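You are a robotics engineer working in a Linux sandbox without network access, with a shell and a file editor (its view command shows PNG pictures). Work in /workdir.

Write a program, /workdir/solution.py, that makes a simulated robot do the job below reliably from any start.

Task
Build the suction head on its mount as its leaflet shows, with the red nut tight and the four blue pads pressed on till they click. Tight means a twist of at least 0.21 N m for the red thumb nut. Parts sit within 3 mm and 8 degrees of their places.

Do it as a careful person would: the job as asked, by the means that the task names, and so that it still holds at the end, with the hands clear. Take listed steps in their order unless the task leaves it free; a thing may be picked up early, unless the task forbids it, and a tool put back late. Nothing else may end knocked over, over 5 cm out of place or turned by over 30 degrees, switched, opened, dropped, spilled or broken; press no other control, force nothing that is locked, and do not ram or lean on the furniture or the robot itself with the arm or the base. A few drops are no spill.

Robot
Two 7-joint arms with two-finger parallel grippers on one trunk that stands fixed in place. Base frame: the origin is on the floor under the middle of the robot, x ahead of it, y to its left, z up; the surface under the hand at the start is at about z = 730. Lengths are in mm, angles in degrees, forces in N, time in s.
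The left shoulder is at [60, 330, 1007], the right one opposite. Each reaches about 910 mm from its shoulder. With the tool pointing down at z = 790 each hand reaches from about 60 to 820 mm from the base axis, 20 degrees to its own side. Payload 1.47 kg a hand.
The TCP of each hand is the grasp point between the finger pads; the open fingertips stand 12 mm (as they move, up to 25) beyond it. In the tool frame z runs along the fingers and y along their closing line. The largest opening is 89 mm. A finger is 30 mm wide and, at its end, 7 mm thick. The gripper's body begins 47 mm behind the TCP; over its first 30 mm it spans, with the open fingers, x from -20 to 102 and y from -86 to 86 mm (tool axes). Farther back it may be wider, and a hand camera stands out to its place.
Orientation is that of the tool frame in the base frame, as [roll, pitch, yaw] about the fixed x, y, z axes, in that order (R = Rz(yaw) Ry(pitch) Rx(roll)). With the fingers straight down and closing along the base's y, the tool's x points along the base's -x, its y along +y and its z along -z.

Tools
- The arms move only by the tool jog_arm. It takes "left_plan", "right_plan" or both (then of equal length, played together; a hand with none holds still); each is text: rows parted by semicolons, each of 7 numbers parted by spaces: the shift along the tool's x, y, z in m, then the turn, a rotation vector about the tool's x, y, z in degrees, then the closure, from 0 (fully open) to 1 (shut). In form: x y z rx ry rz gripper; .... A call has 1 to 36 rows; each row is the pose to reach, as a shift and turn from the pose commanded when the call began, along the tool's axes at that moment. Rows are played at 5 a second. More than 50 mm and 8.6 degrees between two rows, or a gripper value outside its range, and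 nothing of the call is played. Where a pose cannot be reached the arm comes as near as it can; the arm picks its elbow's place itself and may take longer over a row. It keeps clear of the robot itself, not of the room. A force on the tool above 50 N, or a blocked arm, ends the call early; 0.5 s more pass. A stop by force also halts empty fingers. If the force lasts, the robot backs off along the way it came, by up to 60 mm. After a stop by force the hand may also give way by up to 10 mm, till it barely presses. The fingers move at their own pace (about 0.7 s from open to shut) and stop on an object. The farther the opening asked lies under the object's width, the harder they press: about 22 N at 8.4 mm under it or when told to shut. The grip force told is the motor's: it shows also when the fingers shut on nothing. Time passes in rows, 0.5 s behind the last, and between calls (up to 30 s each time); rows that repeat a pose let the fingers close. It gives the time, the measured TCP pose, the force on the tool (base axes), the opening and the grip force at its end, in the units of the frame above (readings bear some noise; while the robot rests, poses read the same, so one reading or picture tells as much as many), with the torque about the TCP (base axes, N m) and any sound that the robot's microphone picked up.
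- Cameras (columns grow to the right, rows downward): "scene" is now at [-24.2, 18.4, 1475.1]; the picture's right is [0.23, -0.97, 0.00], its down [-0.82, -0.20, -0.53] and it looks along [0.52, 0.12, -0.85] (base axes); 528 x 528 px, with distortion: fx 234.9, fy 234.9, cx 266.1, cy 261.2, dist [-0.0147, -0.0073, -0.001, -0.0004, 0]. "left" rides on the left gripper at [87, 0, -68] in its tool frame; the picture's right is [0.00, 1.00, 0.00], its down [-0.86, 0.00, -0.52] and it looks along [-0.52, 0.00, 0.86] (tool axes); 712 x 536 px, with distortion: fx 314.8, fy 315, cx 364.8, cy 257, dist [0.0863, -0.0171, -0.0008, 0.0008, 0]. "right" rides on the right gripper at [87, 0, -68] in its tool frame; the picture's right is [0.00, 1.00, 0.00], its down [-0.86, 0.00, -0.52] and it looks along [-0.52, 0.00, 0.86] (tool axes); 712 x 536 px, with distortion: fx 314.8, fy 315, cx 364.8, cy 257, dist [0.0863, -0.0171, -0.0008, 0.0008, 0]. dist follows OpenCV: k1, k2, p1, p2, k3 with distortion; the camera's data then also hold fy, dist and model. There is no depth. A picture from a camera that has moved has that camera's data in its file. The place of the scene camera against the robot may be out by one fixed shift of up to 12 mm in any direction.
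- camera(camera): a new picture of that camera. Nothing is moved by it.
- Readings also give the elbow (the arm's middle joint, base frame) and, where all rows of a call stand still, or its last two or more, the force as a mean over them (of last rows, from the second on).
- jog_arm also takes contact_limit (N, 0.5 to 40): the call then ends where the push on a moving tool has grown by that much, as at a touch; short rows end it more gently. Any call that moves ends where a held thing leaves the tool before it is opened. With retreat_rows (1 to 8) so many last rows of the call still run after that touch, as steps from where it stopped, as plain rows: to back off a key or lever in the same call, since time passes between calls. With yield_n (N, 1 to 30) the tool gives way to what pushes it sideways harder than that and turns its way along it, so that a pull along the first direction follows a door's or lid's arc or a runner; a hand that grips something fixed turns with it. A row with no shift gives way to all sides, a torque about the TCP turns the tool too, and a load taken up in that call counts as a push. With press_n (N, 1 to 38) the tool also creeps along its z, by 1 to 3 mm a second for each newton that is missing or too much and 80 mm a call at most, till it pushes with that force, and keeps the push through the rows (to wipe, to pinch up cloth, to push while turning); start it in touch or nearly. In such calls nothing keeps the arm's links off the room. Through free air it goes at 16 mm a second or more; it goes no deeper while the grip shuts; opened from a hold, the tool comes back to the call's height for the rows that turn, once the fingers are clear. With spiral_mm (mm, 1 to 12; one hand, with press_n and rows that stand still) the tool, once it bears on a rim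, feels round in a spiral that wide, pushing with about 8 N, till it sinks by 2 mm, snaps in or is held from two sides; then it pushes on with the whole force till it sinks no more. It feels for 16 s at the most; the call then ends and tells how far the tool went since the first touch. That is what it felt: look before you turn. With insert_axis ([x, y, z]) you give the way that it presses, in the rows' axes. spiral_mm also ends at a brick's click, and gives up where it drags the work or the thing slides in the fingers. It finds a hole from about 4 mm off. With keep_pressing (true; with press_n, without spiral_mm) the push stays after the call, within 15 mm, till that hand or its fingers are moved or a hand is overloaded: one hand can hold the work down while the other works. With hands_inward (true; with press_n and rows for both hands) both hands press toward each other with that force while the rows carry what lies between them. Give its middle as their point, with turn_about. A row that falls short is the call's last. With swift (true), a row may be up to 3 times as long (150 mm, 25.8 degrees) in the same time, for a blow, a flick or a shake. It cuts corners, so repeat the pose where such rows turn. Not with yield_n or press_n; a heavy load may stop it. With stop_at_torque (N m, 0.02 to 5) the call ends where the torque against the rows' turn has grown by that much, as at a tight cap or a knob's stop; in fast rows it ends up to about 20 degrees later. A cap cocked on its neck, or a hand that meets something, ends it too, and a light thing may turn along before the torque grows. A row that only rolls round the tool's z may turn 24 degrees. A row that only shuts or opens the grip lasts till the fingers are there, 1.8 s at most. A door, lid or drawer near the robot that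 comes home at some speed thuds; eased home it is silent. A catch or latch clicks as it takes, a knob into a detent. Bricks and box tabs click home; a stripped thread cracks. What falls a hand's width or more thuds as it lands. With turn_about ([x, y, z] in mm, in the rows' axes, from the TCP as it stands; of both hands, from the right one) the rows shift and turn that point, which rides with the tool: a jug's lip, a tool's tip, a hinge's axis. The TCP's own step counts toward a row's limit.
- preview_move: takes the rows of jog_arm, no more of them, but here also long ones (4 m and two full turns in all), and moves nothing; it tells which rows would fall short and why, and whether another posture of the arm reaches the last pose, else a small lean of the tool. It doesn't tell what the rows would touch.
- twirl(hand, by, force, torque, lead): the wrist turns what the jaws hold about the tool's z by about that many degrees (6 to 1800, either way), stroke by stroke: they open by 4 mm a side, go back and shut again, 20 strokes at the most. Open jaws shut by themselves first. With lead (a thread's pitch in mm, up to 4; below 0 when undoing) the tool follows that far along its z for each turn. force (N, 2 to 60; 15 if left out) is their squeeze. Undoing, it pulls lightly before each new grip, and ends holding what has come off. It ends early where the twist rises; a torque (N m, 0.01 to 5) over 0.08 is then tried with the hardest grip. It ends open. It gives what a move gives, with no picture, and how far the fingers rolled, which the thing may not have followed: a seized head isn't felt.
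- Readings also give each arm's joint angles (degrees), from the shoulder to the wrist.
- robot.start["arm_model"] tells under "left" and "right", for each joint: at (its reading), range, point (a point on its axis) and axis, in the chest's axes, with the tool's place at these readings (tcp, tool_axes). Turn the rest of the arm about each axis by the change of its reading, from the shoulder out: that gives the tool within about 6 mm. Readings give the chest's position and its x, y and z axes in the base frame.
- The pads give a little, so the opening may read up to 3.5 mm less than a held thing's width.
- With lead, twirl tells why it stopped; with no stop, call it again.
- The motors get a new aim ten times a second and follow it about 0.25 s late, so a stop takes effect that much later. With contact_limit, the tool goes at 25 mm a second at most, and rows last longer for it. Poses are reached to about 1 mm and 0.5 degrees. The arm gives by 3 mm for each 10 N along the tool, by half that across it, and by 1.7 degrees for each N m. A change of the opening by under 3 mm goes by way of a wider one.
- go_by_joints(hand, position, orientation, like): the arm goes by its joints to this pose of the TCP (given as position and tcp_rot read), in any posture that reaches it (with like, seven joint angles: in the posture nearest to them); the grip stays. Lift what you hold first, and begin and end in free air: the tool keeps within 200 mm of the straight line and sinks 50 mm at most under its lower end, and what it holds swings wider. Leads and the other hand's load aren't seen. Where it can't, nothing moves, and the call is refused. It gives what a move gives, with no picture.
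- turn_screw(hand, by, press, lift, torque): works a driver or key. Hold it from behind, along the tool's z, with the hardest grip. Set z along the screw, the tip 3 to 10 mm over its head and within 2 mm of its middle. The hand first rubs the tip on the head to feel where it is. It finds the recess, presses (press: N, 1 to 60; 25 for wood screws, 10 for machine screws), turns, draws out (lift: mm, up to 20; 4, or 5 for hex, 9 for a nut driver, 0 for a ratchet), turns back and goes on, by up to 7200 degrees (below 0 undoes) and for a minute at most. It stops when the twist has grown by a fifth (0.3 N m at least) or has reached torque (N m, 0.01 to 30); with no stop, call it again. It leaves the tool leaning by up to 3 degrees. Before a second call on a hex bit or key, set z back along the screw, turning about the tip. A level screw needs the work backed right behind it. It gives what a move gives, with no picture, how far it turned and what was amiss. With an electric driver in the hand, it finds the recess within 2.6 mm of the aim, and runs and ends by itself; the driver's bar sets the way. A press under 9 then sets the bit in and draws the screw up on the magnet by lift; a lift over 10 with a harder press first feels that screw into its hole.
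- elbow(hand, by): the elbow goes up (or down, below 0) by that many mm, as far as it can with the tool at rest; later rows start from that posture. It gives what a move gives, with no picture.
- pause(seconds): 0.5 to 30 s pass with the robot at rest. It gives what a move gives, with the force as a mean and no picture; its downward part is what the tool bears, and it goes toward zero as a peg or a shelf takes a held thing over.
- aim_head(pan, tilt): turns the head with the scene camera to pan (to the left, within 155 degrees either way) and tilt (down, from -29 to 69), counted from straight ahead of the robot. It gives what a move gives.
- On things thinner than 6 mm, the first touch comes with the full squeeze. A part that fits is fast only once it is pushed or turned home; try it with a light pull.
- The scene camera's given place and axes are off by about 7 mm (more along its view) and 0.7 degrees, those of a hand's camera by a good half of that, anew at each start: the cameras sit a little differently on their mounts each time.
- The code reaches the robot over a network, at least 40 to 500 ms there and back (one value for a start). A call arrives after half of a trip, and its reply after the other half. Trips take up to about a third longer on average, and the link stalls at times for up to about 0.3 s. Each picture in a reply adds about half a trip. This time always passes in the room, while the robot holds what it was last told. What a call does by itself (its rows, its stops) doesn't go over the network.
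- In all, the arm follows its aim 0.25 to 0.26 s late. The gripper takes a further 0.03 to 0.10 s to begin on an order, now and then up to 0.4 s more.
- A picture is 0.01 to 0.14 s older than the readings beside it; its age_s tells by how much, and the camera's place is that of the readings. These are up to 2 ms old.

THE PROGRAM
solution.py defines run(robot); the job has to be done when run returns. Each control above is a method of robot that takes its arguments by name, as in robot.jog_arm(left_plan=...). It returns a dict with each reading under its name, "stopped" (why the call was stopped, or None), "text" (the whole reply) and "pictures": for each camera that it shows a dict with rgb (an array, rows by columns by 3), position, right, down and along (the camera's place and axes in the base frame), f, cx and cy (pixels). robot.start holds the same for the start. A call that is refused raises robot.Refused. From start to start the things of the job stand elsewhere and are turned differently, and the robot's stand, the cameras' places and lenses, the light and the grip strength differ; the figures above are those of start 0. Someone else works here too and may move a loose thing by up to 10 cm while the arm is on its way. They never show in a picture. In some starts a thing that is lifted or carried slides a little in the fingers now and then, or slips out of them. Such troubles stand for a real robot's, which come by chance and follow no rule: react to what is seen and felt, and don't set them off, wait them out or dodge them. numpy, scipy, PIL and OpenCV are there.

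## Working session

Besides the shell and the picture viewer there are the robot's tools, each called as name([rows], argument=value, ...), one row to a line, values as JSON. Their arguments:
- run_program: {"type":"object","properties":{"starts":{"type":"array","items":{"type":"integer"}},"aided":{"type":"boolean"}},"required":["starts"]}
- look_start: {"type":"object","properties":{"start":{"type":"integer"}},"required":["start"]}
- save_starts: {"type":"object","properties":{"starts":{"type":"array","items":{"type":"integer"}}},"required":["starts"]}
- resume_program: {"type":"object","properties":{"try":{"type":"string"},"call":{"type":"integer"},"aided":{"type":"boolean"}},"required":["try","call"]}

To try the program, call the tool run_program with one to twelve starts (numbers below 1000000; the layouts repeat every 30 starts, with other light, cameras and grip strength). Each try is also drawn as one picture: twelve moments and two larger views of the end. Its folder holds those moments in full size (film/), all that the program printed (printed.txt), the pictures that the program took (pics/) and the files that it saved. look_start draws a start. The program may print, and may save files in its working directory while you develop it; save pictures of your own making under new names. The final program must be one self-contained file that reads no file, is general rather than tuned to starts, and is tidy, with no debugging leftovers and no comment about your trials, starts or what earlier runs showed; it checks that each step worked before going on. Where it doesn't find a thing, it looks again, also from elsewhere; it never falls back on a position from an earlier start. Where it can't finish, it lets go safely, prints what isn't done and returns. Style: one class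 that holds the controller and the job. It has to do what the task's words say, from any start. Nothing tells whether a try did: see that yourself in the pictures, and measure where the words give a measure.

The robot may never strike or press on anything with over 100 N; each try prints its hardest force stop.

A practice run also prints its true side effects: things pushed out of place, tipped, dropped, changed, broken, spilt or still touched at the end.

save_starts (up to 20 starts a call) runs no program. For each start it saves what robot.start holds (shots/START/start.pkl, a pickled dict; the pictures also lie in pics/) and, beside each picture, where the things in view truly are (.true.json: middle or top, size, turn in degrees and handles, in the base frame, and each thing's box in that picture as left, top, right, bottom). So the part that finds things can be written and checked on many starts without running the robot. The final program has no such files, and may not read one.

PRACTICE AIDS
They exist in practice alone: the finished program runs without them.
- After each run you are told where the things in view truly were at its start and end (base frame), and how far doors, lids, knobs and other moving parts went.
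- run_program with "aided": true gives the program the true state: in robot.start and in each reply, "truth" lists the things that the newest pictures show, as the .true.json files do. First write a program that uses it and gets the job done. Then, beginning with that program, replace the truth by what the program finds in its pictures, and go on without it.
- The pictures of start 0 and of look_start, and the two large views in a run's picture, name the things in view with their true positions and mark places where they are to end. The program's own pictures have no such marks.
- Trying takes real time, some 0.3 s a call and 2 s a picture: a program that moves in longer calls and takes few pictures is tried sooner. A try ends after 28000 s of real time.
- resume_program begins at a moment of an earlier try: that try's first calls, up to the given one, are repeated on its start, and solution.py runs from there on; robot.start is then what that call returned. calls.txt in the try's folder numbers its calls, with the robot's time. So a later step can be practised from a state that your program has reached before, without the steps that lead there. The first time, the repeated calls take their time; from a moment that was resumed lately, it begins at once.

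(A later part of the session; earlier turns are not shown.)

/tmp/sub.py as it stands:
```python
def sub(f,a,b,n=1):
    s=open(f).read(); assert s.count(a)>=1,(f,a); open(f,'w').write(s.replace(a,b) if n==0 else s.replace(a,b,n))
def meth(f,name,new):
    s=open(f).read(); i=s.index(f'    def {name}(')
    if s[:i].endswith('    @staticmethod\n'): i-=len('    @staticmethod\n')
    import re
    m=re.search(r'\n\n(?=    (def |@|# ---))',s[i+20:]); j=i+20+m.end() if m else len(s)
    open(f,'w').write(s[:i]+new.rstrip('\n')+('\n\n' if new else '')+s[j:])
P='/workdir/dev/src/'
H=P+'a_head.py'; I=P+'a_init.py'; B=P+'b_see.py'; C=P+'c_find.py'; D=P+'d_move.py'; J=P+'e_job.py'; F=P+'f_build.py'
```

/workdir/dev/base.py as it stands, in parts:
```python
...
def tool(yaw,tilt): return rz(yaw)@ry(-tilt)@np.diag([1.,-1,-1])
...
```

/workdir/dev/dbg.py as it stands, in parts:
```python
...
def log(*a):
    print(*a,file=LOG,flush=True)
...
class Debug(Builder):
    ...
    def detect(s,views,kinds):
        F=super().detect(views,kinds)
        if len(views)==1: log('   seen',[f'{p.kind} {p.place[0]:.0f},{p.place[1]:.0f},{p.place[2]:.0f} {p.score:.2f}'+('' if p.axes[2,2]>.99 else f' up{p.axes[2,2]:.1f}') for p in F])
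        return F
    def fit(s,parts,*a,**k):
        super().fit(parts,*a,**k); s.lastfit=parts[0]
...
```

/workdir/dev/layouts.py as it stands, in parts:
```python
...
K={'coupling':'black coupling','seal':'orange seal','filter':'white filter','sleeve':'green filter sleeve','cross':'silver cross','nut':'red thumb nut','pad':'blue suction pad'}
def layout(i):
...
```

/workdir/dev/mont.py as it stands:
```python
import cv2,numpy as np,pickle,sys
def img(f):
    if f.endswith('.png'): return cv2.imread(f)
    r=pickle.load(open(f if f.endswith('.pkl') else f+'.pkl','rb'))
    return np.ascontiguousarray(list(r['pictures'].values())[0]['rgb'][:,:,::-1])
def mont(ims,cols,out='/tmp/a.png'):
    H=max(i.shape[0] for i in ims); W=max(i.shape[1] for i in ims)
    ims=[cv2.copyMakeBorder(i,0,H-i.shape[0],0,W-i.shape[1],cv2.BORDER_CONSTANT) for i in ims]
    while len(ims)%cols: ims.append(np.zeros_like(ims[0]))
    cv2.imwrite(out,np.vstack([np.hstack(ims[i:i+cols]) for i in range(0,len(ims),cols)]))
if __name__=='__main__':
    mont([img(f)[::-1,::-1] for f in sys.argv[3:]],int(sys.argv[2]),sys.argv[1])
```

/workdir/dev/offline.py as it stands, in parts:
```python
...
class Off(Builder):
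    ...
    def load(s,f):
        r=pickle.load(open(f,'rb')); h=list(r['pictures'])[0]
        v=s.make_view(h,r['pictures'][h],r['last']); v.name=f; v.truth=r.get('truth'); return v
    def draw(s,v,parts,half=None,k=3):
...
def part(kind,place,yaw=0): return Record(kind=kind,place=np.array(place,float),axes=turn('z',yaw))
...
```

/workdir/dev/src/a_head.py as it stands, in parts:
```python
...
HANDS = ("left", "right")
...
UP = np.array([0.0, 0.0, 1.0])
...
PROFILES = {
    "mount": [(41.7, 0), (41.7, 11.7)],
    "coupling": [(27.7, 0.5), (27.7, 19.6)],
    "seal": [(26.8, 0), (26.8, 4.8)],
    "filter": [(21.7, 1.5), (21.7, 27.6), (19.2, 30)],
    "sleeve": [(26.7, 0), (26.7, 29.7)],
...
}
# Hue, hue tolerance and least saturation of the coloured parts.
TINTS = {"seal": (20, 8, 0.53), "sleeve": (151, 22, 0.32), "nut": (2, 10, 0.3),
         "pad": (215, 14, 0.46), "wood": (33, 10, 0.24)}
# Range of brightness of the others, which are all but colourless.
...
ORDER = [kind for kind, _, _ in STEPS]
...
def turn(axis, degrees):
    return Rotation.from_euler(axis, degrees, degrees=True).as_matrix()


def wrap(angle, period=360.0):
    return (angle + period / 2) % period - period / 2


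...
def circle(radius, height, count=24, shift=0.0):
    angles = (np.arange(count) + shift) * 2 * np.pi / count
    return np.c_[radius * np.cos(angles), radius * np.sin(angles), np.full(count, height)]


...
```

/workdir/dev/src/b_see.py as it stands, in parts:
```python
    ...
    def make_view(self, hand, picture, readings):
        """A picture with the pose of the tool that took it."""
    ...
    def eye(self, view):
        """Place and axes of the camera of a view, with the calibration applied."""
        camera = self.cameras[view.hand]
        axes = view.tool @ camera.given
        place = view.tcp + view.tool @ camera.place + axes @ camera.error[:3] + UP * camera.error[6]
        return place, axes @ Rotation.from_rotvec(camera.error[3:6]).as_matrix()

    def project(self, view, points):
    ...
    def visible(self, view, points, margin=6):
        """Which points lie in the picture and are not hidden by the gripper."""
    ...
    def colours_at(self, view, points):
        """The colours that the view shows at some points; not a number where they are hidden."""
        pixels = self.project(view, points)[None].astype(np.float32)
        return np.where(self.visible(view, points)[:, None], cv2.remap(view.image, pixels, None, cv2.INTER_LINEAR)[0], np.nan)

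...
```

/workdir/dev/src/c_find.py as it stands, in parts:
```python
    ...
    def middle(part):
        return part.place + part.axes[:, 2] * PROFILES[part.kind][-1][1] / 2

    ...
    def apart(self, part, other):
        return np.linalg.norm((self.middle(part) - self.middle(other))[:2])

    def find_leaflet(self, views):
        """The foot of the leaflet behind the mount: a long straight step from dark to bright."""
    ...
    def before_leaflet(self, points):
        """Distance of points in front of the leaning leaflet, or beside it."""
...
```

View /tmp/m.png

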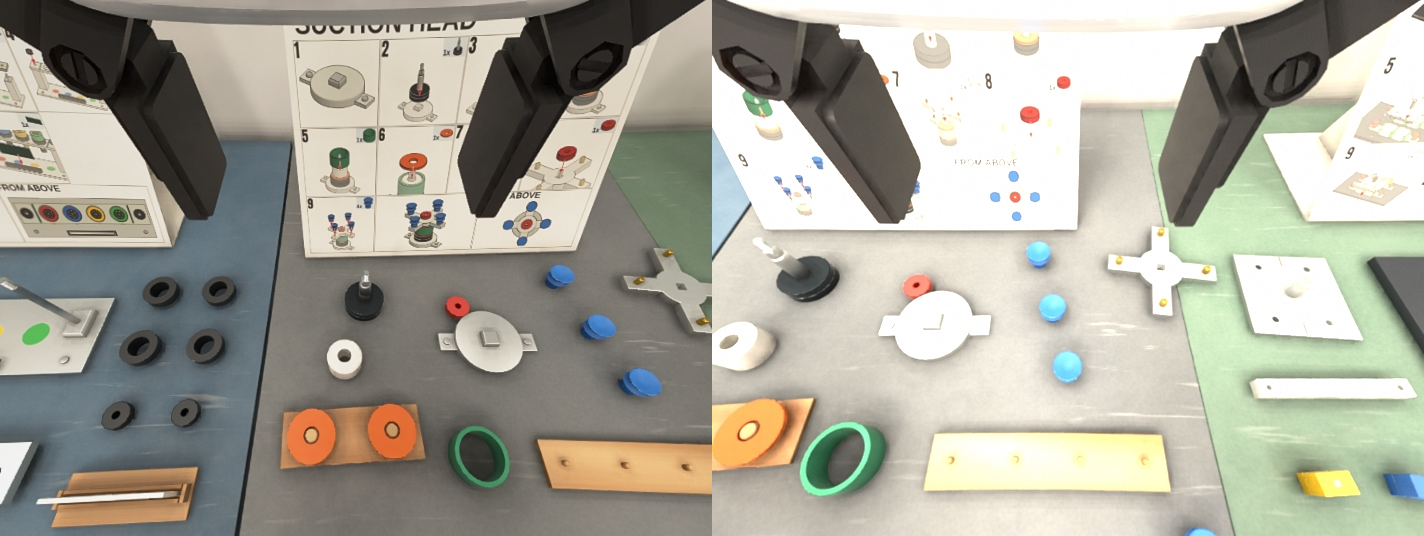

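```bash
cd /workdir; ls dev; python3 -c "
import json
T=json.load(open('shots/100/pics/000_right.true.json'))
print(type(T)); 
for t in (T if isinstance(T,list) else T['things']): print(t)
" | cut -c1-260; ls runs/013_start30 runs/013_start30/pics; head -30 dev/layouts.py
```

```text
ba.py
base.py
dbg.py
kin.py
layouts.py
mk.py
mont.py
offline.py
rect.py
run.py
rundbg.py
src
<class 'dict'>
{'name': 'black coupling', 'centre': [608.0, 97.0, 773.0], 'size': [56.0, 56.0, 86.0], 'yaw': -77.0, 'tilt': 0, 'foot_top_z': [730.0, 816.0], 'box': [502, 241, 574, 315]}
{'name': 'orange seal', 'centre': [378.0, 216.0, 748.0], 'size': [54.0, 54.0, 5.0], 'yaw': -84.0, 'tilt': 0, 'foot_top_z': [746.0, 751.0]}
{'name': 'orange seal', 'centre': [387.0, 126.0, 748.0], 'size': [54.0, 54.0, 5.0], 'yaw': -84.0, 'tilt': 0, 'foot_top_z': [746.0, 751.0], 'box': [624, -38, 720, 62]}
{'name': 'white filter', 'centre': [706.0, 241.0, 745.0], 'size': [44.0, 44.0, 30.0], 'yaw': -75.0, 'tilt': 0, 'foot_top_z': [730.0, 760.0], 'box': [606, 317, 663, 358]}
{'name': 'green filter sleeve', 'centre': [500.0, 177.0, 745.0], 'size': [54.0, 54.0, 30.0], 'yaw': 17.0, 'tilt': 0, 'foot_top_z': [730.0, 760.0], 'box': [613, 136, 712, 206]}
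{'name': 'silver cross', 'centre': [553.0, -187.0, 741.0], 'size': [134.0, 134.0, 22.0], 'yaw': -21.0, 'tilt': 0, 'foot_top_z': [730.0, 752.0], 'box': [206, 156, 339, 276]}
{'name': 'red thumb nut', 'centre': [590.0, 223.0, 737.0], 'size': [32.0, 32.0, 15.0], 'yaw': -164.0, 'tilt': 0, 'foot_top_z': [730.0, 745.0], 'box': [639, 240, 681, 269]}
{'name': 'blue suction pad', 'centre': [456.0, -15.0, 743.0], 'size': [30.0, 30.0, 27.0], 'yaw': -63.0, 'tilt': 0, 'foot_top_z': [730.0, 757.0], 'box': [437, 106, 475, 146]}
{'name': 'blue suction pad', 'centre': [633.0, 3.0, 743.0], 'size': [30.0, 30.0, 27.0], 'yaw': -39.0, 'tilt': 0, 'foot_top_z': [730.0, 757.0], 'box': [434, 275, 461, 304]}
{'name': 'blue suction pad', 'centre': [306.0, -24.0, 743.0], 'size': [30.0, 30.0, 27.0], 'yaw': 63.0, 'tilt': 0, 'foot_top_z': [730.0, 757.0]}
{'name': 'blue suction pad', 'centre': [362.0, -176.0, 743.0], 'size': [30.0, 30.0, 27.0], 'yaw': 52.0, 'tilt': 0, 'foot_top_z': [730.0, 757.0], 'box': [219, -28, 267, 2]}
{'name': 'black holder ring', 'centre': [538.0, 347.0, 740.0], 'size': [44.0, 44.0, 21.0], 'yaw': 90.0, 'tilt': 0, 'foot_top_z': [730.0, 751.0]}
{'name': 'black thumb nut', 'centre': [460.0, 352.0, 737.0], 'size': [30.0, 30.0, 15.0], 'yaw': 90.0, 'tilt': 0, 'foot_top_z': [730.0, 745.0]}
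{'name': 'dock sign', 'centre': [385.0, 390.0, 757.0], 'size': [110.0, 4.0, 42.0], 'yaw': -90.0, 'tilt': 0, 'foot_top_z': [736.0, 778.0]}
{'name': 'black holder ring', 'centre': [538.0, 427.0, 740.0], 'size': [44.0, 44.0, 21.0], 'yaw': 90.0, 'tilt': 0, 'foot_top_z': [730.0, 751.0]}
{'name': 'black thumb nut', 'centre': [460.0, 427.0, 737.0], 'size': [30.0, 30.0, 15.0], 'yaw': 90.0, 'tilt': 0, 'foot_top_z': [730.0, 745.0]}
runs/013_start30:
calls.txt
film
film.png
l0.pkl
l1.pkl
pics
printed.txt
r0.pkl
r1.pkl
solution.py

runs/013_start30/pics:
000_left.json
000_left.png
000_right.json
000_right.png
000_scene.json
000_scene.png
003_left.json
003_left.png
004_right.json
004_right.png
006_left.json
006_left.png
007_right.json
007_right.png
import json,numpy as np
K={'coupling':'black coupling','seal':'orange seal','filter':'white filter','sleeve':'green filter sleeve','cross':'silver cross','nut':'red thumb nut','pad':'blue suction pad'}
def layout(i):
    T={}
    for c in ('scene','left','right'):
        for t in json.load(open(f'/workdir/shots/{i%30}/pics/000_{c}.true.json'))['things']: T[(t['name'],tuple(t['centre']))]=t
    T=list(T.values()); off=None
    ref={'yellow limit sensor':(350,-250),'dock sign':(335,540),'white scale bar':(430,-292)}
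    for t in T:
        if t['name'] in ref: off=np.array(t['centre'][:2])-ref[t['name']]
    if off is None:
        off=min((np.array(t['centre'][:2]) for t in T if t['name']=='black thumb nut'),key=lambda p:p[1])-(410,502)
    parts=[(k,np.array(t['centre']),t['yaw'],t['tilt']) for k,n in K.items() for t in T if t['name']==n]
    return np.array([495,128])+off,parts,T
if __name__=='__main__':
    SH={'l':np.array([60,330]),'r':np.array([60,-330])}
    for i in range(30):
        M,P,T=layout(i)
        d={h:round(np.linalg.norm(M-s)) for h,s in SH.items()}
        nip=max(min(np.linalg.norm(M+o-s) for s in SH.values()) for o in np.array([[55,0],[0,55],[-55,0],[0,-55]]))
        ok=[h for h in SH if d[h]<690]
        rel=[(k,round(min(np.linalg.norm(c[:2]-SH[h]) for h in ok)),round(min(np.linalg.norm(c[:2]-s) for s in SH.values()))) for k,c,_,_ in P if min(np.linalg.norm(c[:2]-SH[h]) for h in ok)>690]
        near=[(k,round(np.linalg.norm(c[:2]-M))) for k,c,_,_ in P if np.linalg.norm(c[:2]-M)<100]
        print(i,M,d,round(nip),'relay',rel,'near',near,[(k,t) for k,c,_,t in P if t>3])
```

```bash
cd /workdir; cat > dev/data.py <<'E'
exec(open('/workdir/dev/offline.py').read())
import json,re,os
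from layouts import layout,K
NAME={n:k for k,n in K.items()}
def pics_of(run):
    d=f'/workdir/runs/{run}'
    ns=sorted(int(os.path.basename(f)[1:-4]) for f in glob.glob(d+'/v*.pkl'))
    pics=sorted((f for f in glob.glob(d+'/pics/*.png') if not os.path.basename(f).startswith('000') and 'scene' not in f),key=lambda f:int(os.path.basename(f).split('_')[0]))
    return d,ns,pics[len(pics)-len(ns):]
def from_run(run,limit=10**9):
    d,ns,pics=pics_of(run); last=pickle.load(open(f'{d}/v{ns[-1]:03d}.pkl','rb')); L=open(d+'/log.txt').read(); out=[]
    m=re.search(r'SURVEY mount \[([^\]]*)\].*?array\(\[([^\]]*)\]\), np.float64\(([^)]*)\)',L)
    foot=np.array(eval(m[2])); a,b,_=turn('z',float(m[3])).T
    mount=np.array(re.findall(r'CALIB.*mount \[([^\]]*)\]',L)[-1].split(),float)
    lines=L.split('\n'); tag={}
    for i,l in enumerate(lines):
        q=re.match(r'(\d+) camera',l)
        if q:
            t=next((x.split()[0] for x in lines[i+1:] if re.match('[A-Z]{4}',x)),'END'); tag[int(q[1])]=t
    for n,f in zip(ns,pics):
        if n>limit: break
        r=pickle.load(open(f'{d}/v{n:03d}.pkl','rb')); h=list(r['pictures'])[0]; assert h in f
        if r['truth'] is None: continue
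        out.append(dict(id=f'{run}:{n}',file=f,hand=h,pic=r['pictures'][h],last=r['last'],cams={k:dict(c,error=last['err'][k]) for k,c in r['cams'].items()},truth=r['truth'],mount=mount,leaflet=Record(foot=foot,away=a,along=b,ends=(-450,450)),tag=tag[n],cal=bool(last['err'][h].any())))
    return out
def from_shot(i):
    S=pickle.load(open(f'/workdir/shots/{i}/start.pkl','rb')); out=[]; o=Off(); M=layout(i)[0]; o.mount=part('mount',[*M,730])
    last={k:v for k,v in S.items() if k not in('pictures','arm_model')}
    vs=[]
    for h in HANDS:
        p=S['pictures'][h]; tool=Rotation.from_euler('xyz',S[h+'_tcp_rot'],degrees=True).as_matrix()
        o.cameras[h]=Record(given=tool.T@np.array([p['right'],p['down'],p['along']]).T,place=tool.T@(np.array(p['position'])-S[h+'_position']),error=np.zeros(7))
        vs.append(o.make_view(h,p,S))
    lf=o.find_leaflet(vs)
    if lf is None or lf.foot[0]<M[0]+120: lf=Record(foot=np.r_[M[0]+200,M[1],730],away=np.array([1,0,0.]),along=np.array([0,1,0.]),ends=(-450,450))
    for h in HANDS:
        out.append(dict(id=f's{i}:{h}',file=f'/workdir/shots/{i}/pics/000_{h}.png',hand=h,pic={k:v for k,v in S['pictures'][h].items() if k!='rgb'},last=last,cams={k:vars(c) for k,c in o.cameras.items()},truth=json.load(open(f'/workdir/shots/{i}/pics/000_{h}.true.json'))['things'],mount=np.r_[M,730.],leaflet=lf,tag='START',cal=False))
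    return out
def spoil(im,gain=1,blur=0,cast=(1,1,1)):
    im=im.astype(np.float32)
    if blur: im=cv2.GaussianBlur(im,(0,0),blur)
    return np.clip(im*gain*np.array(cast),0,255).astype(np.uint8)
def load(d,**k):
    o=Off(); o.cameras={h:Record(**c) for h,c in d['cams'].items()}; o.leaflet=d['leaflet']; o.mount=part('mount',d['mount'],90)
    v=o.make_view(d['hand'],dict(d['pic'],rgb=spoil(cv2.imread(d['file'])[...,::-1],**k)),d['last']); v.last=d['last']
    v.things=[]
    for t in d['truth']:
        if t['name'] in NAME:
            k=NAME[t['name']]; up=t['tilt']<8; H={'coupling':86,'cross':22}.get(k,PROFILES[k][-1][1])
            p=part(k,np.array(t['centre'])-UP*H/2,t['yaw']); p.tilt=t['tilt']; p.centre=np.array(t['centre']); p.foot=t['foot_top_z'][0]
            if up and p.foot<732: p.place[2]=730
            near=np.linalg.norm((p.centre-d['mount'])[:2])
            p.state='loose' if p.foot<747 and near>35 else 'built' if near<4 and p.foot<818 or k=='pad' and 51<near<57 and p.foot<818 else 'held'
            v.things.append(p)
    o.built=[p for p in v.things if p.state=='built']
    return o,v
def dataset(): return pickle.load(open('/workdir/dev/data.pkl','rb'))
def get(id,**k): return load(next(d for d in dataset() if d['id']==id),**k)
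if __name__=='__main__':
    D=from_run('017_start42',460)+from_run('017_start44')+from_run('017_start49')+from_run('017_start65',330)
    for r in sys.argv[1:]: D+=from_run(r)
    for i in sorted(map(int,os.listdir('/workdir/shots'))): D+=from_shot(i)
    pickle.dump(D,open('/workdir/dev/data.pkl','wb'))
    import collections; print(collections.Counter((d['id'].split(':')[0][:12] if d['tag']!='START' else 's',d['tag']) for d in D))
E
time python3 dev/data.py
```

```text
Counter({('s', 'START'): 180, ('017_start42', 'SURVEY'): 104, ('017_start65', 'SURVEY'): 60, ('017_start49', 'SURVEY'): 42, ('017_start42', 'CONFIRM'): 25, ('017_start49', 'CONFIRM'): 21, ('017_start65', 'CONFIRM'): 17, ('017_start49', 'HOLD'): 14, ('017_start44', 'CONFIRM'): 13, ('017_start44', 'SURVEY'): 12, ('017_start44', 'HOLD'): 12, ('017_start42', 'INSPECT'): 11, ('017_start44', 'INSPECT'): 11, ('017_start49', 'INSPECT'): 11, ('017_start42', 'CALIB'): 10, ('017_start42', 'HOLD'): 10, ('017_start49', 'CALIB'): 10, ('017_start65', 'CALIB'): 10, ('017_start65', 'HOLD'): 9, ('017_start65', 'INSPECT'): 7, ('017_start44', 'CALIB'): 5})
real	0m4.207s
user	0m3.609s
sys	0m0.695s
```

```bash
cd /workdir; cat > /tmp/a.py <<'E'
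exec(open('/workdir/dev/data.py').read().split("if __name__")[0])
D=dataset(); S={k:[] for k in ('pad','seal','sleeve','nut','bg')}
rng=np.random.default_rng(0)
for d in D[::2]+D[-179::2]:
    o,v=load(d)
    excl=np.zeros(v.image.shape[:2],np.uint8)
    for p in v.things:
        if p.kind in TINTS:
            c=o.project(v,p.centre[None])[0]; dist=np.linalg.norm(p.centre-o.eye(v)[0]); cv2.circle(excl,tuple(c.astype(int).tolist()),int(50*315/dist),1,-1)
        if p.kind in TINTS and p.tilt<8 and p.state=='loose':
            if not d['cal']: o.fit([p],[v],[(6,6,.1,.01,.01,.01)])
            r,h=PROFILES[p.kind][-1]
            pts={'pad':[(4,h),(9,h),(12,h)],'seal':[(15,h),(22,h)],'sleeve':[(24.7,h)],'nut':[(9,h),(12,h)]}[p.kind]
            pts=np.vstack([circle(a,b,8) for a,b in pts])+p.place
            if o.visible(v,circle(r+6,h)+p.place).all() and all(np.linalg.norm(o.project(v,q.centre[None])-o.project(v,p.centre[None]))>45 for q in v.things if q is not p):
                S[p.kind].append(o.colours_at(v,pts))
    pts=np.c_[rng.uniform(250,720,400),rng.uniform(-500,600,400),np.full(400,730)]; pts=pts[o.visible(v,pts)&(o.before_leaflet(pts)>10)]
    px=o.project(v,pts).astype(int); S['bg'].append(o.colours_at(v,pts[excl[px[:,1],px[:,0]]==0]))
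col={'bg':(130,130,130),'pad':(255,60,0),'seal':(0,140,255),'sleeve':(0,170,0),'nut':(60,0,255)}
ims=[]
for lo,hi in((0,.5),(.5,.85),(.85,.97),(.97,2)):
    im=np.full((400,1440,3),255,np.uint8)
    for k in col:
        c=np.vstack(S[k]); c=c[~np.isnan(c[:,0])]; hsv=cv2.cvtColor(c[None].astype(np.float32)/255,cv2.COLOR_RGB2HSV)[0]
        for h,s,vv in hsv[(hsv[:,2]>lo)&(hsv[:,2]<=hi)]: cv2.circle(im,(int((h+30)%360*4),int(399-s*399)),1,col[k],-1)
    for h in range(-30,330,30): cv2.putText(im,str(h),((h+30)*4,395),0,.5,(0,0,0)); cv2.line(im,((h+30)*4,0),((h+30)*4,400),(200,200,200))
    for k,(h,t,s) in TINTS.items(): cv2.rectangle(im,((h+30-t)*4,0),((h+30+t)*4,int(399-s*399)),(0,0,0))
    cv2.putText(im,f'v {lo}-{hi}',(1200,30),0,.8,(0,0,0),2); cv2.line(im,(0,399),(1440,399),0,2); ims.append(im)
cv2.imwrite('/tmp/m.png',np.vstack(ims))
E
time python3 /tmp/a.py
```

```text
real	0m24.154s
user	0m22.491s
sys	0m1.128s
```

View /tmp/m.png

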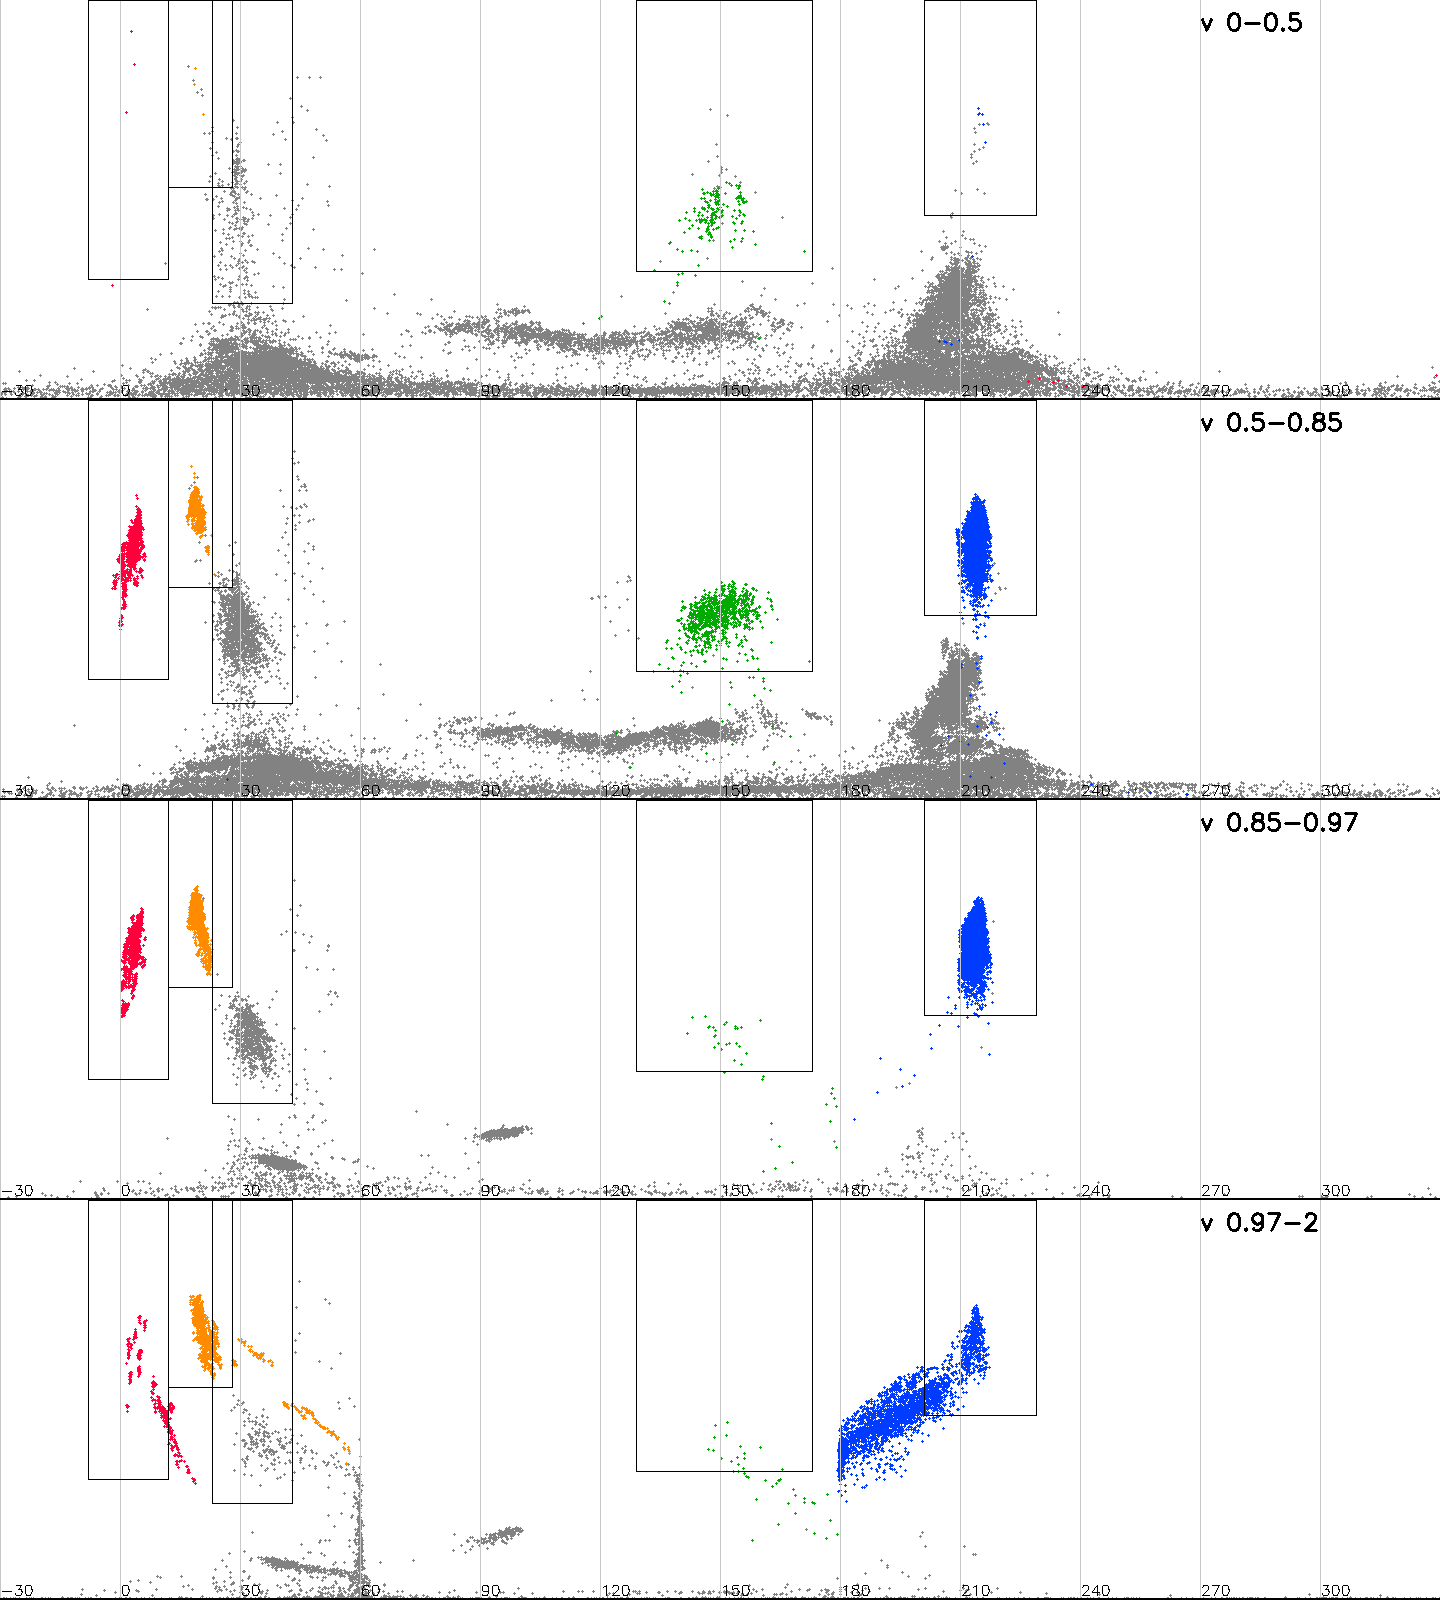

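```bash
cd /workdir; cat > /tmp/e.py <<'E'
exec(open('/tmp/sub.py').read())
sub(H,'''# Hue, hue tolerance and least saturation of the coloured parts.
TINTS = {"seal": (20, 8, 0.53), "sleeve": (151, 22, 0.32), "nut": (2, 10, 0.3),
         "pad": (215, 14, 0.46), "wood": (33, 10, 0.24)}''','''# Hue, hue tolerance and least saturation of the coloured parts; then hue and least saturation in glare.
TINTS = {"seal": (20, 8, 0.53, 52, 0.38), "sleeve": (151, 22, 0.32, 165, 0.14), "nut": (2, 10, 0.3, 8, 0.26),
         "pad": (215, 14, 0.46, 185, 0.22), "wood": (33, 10, 0.24, 53, 0.15)}''')
meth(B,'tinted','''    @staticmethod
    def tinted(kind, hsv):
        hue, tolerance, saturation, pale_hue, pale_saturation = TINTS[kind]
        glare = np.clip(wrap(hsv[..., 0] - hue) / (pale_hue - hue), 0, 1) * (hsv[..., 2] > 0.96)
        return ((np.abs(wrap(hsv[..., 0] - hue - glare * (pale_hue - hue))) < tolerance)
                & (hsv[..., 1] > saturation + glare * (pale_saturation - saturation)) & (hsv[..., 2] > 0.06))
''')
E
python3 /tmp/e.py; cat > /tmp/a.py <<'E'
exec(open('/workdir/dev/data.py').read().split("if __name__")[0])
ims=[]
for d in dataset():
    if d['tag']!='HOLD': continue
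    o,v=load(d); p=[p for p in v.things if p.state=='held']
    if not p or p[0].kind not in('filter','sleeve','coupling'): continue
    p=p[0]; o.fit([p],[v],[(1,1,1,.3,.3,.01)],(4,3,2,2))
    im=cv2.resize(o.draw(v,[p],140,2),(470,470)); cv2.putText(im,f"{d['id']} {p.score:.2f}",(5,20),0,.6,(0,255,255),2); ims.append(im)
mont(ims,3,'/tmp/m.png')
E
python3 /tmp/a.py
```

```text
(no output)
```

View /tmp/m.png

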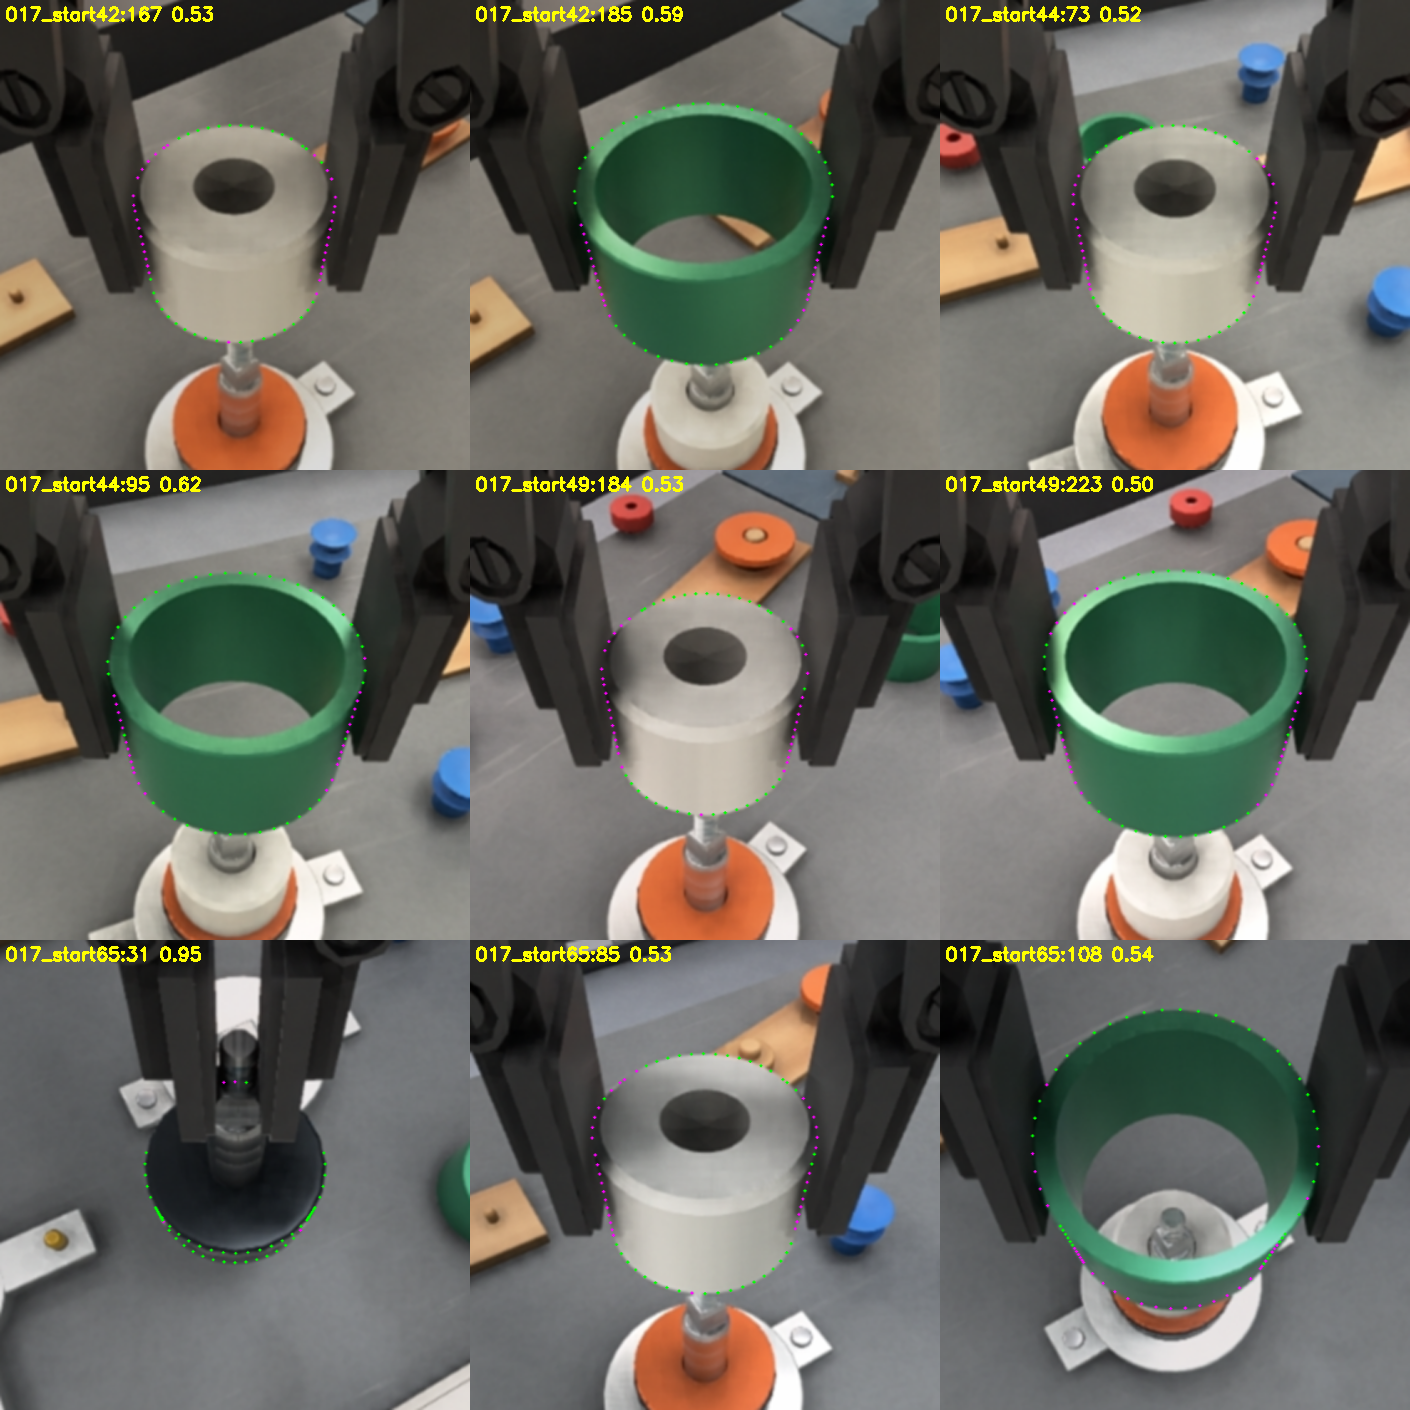

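```bash
cd /workdir; cat > dev/ev.py <<'E'
exec(open('/workdir/dev/data.py').read().split("if __name__")[0])
import multiprocessing as mp,time,collections
cv2.setNumThreads(1)
KINDS=sys.argv[1].split(',') if len(sys.argv)>1 and sys.argv[1]!='all' else KIT
SP=eval(sys.argv[2]) if len(sys.argv)>2 else {}
STEP=int(sys.argv[3]) if len(sys.argv)>3 else 1
def one(d):
    o,v=load(d,**SP); out=[]; t=time.process_time()
    kinds=[k for k in KINDS if d['tag']=='START' or sum(p.kind==k for p in o.built)<ORDER.count(k)]
    F=[f for f in o.detect([v],kinds) if 35<o.apart(f,o.mount)<520]; t=time.process_time()-t; used=set()
    for p in v.things:
        if p.state!='loose' or p.kind not in kinds: continue
        mid=o.middle(p) if p.tilt<8 else p.centre
        f=min((f for f in F if f.kind==p.kind),key=lambda f:np.linalg.norm((o.middle(f)-mid)[:2]),default=None)
        e=np.linalg.norm((o.middle(f)-mid)[:2]) if f else 99
        r=max(a for a,_ in PROFILES[p.kind])+(35 if p.kind=='cross' else 2)
        vis=o.visible(v,np.vstack([circle(r,0),circle(r,PROFILES[p.kind][-1][1])])+p.place).mean()
        dist=np.linalg.norm(mid-o.eye(v)[0])
        if e<(12 if d['cal'] else 22):
            used.add(id(f)); lean=np.degrees(np.arccos(np.clip(f.axes[2,2],-1,1))); tl=p.tilt
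            if p.kind!='pad': lean=min(lean,180-lean); tl=min(tl,180-tl)
            out.append(('ok' if abs(lean-tl)<30 else 'pose',p.kind,d['id'],d['tag'],mid,e if d['cal'] else np.nan,f.score,dist))
        elif vis>0.97 and dist<480: out.append(('miss',p.kind,d['id'],d['tag'],mid,e,0,dist))
    out+=[('false',f.kind,d['id'],d['tag'],o.middle(f),0,f.score,0) for f in F if id(f) not in used]
    return out,t
D=[d for d in dataset() if d['tag'] in('START','SURVEY','CONFIRM','CALIB')][::STEP]
with mp.Pool(2) as P: R=P.map(one,D,4)
print('views',len(D),'cpu/view',np.mean([t for _,t in R]).round(2)); R=[x for r,_ in R for x in r]
pickle.dump(R,open('/tmp/ev.pkl','wb'))
for k in KINDS:
    ok=[x for x in R if x[0]=='ok' and x[1]==k]
    print(k,dict(collections.Counter(x[0] for x in R if x[1]==k)),'err',np.nanpercentile([x[5] for x in ok],[50,95,100]).round(1),'score',np.percentile([x[6] for x in ok],[2,10,50]).round(2),'false',sorted([round(float(x[6]),2) for x in R if x[0]=='false' and x[1]==k])[::-1][:8])
E
cat > dev/evs.py <<'E'
exec(open('/workdir/dev/data.py').read().split("if __name__")[0])
R=pickle.load(open('/tmp/ev.pkl','rb')); D={d['id']:d for d in dataset()}; ims=[]; seen=set()
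SP=eval(sys.argv[3]) if len(sys.argv)>3 else {}
for x in R:
    if x[0] not in sys.argv[1].split(',') or sys.argv[2]!='all' and x[1] not in sys.argv[2].split(','): continue
    o,v=load(D[x[2]],**SP); c=o.project(v,x[4][None])[0]; key=(x[2].split(':')[0],x[0],x[1],*(c/25).round(),v.hand)
    if key in seen: continue
    seen.add(key); h=70 if x[1] in('cross','mount') else 55
    im=np.ascontiguousarray(cv2.resize(cv2.getRectSubPix(raw(v),(2*h,2*h),tuple(c)),(200,200))[::-1,::-1])
    cv2.putText(im,x[2].replace('_start','_'),(2,12),0,.45,(0,255,255),1); cv2.putText(im,f'{x[0]} {x[1]} {x[3][:4]} {x[6]:.2f}',(2,195),0,.45,(0,255,255),1); ims.append(im)
print(len(ims)); mont(ims[::len(ims)//57+1],8,'/tmp/m.png')
E
export OMP_NUM_THREADS=1 OPENBLAS_NUM_THREADS=1; time python3 dev/ev.py all
```

```text
views 509 cpu/view 0.7
coupling {'ok': 212, 'false': 4, 'miss': 13} err [ 0.8  4.  11.7] score [0.52 0.73 0.91] false [0.54, 0.52, 0.51, 0.51]
seal {'ok': 267, 'miss': 60, 'false': 4} err [ 1.7  8.2 10.4] score [0.53 0.58 0.69] false [0.66, 0.58, 0.54, 0.52]
filter {'ok': 203, 'false': 2} err [0.5 1.  1.7] score [0.72 0.81 0.94] false [0.57, 0.54]
sleeve {'ok': 218, 'miss': 13} err [0.3 0.8 1.1] score [0.58 0.69 0.85] false []
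cross {'ok': 157, 'false': 2, 'miss': 1} err [0.5 1.  1.3] score [0.81 0.89 1.  ] false [0.71, 0.51]
nut {'ok': 218, 'false': 1, 'miss': 3, 'pose': 4} err [0.6 1.3 2.2] score [0.59 0.77 0.93] false [0.64]
pad {'ok': 1104, 'false': 7, 'pose': 4, 'miss': 19} err [0.6 1.3 2.3] score [0.73 0.84 0.96] false [0.58, 0.57, 0.53, 0.52, 0.52, 0.51, 0.5]
real	3m7.402s
user	6m4.648s
sys	0m4.235s
```

```bash
cd /workdir; python3 dev/evs.py miss,false,pose coupling,pad,nut,sleeve,cross,filter; cp /tmp/m.png /tmp/m1.png; python3 dev/evs.py miss,false seal
```

```text
49
45
```

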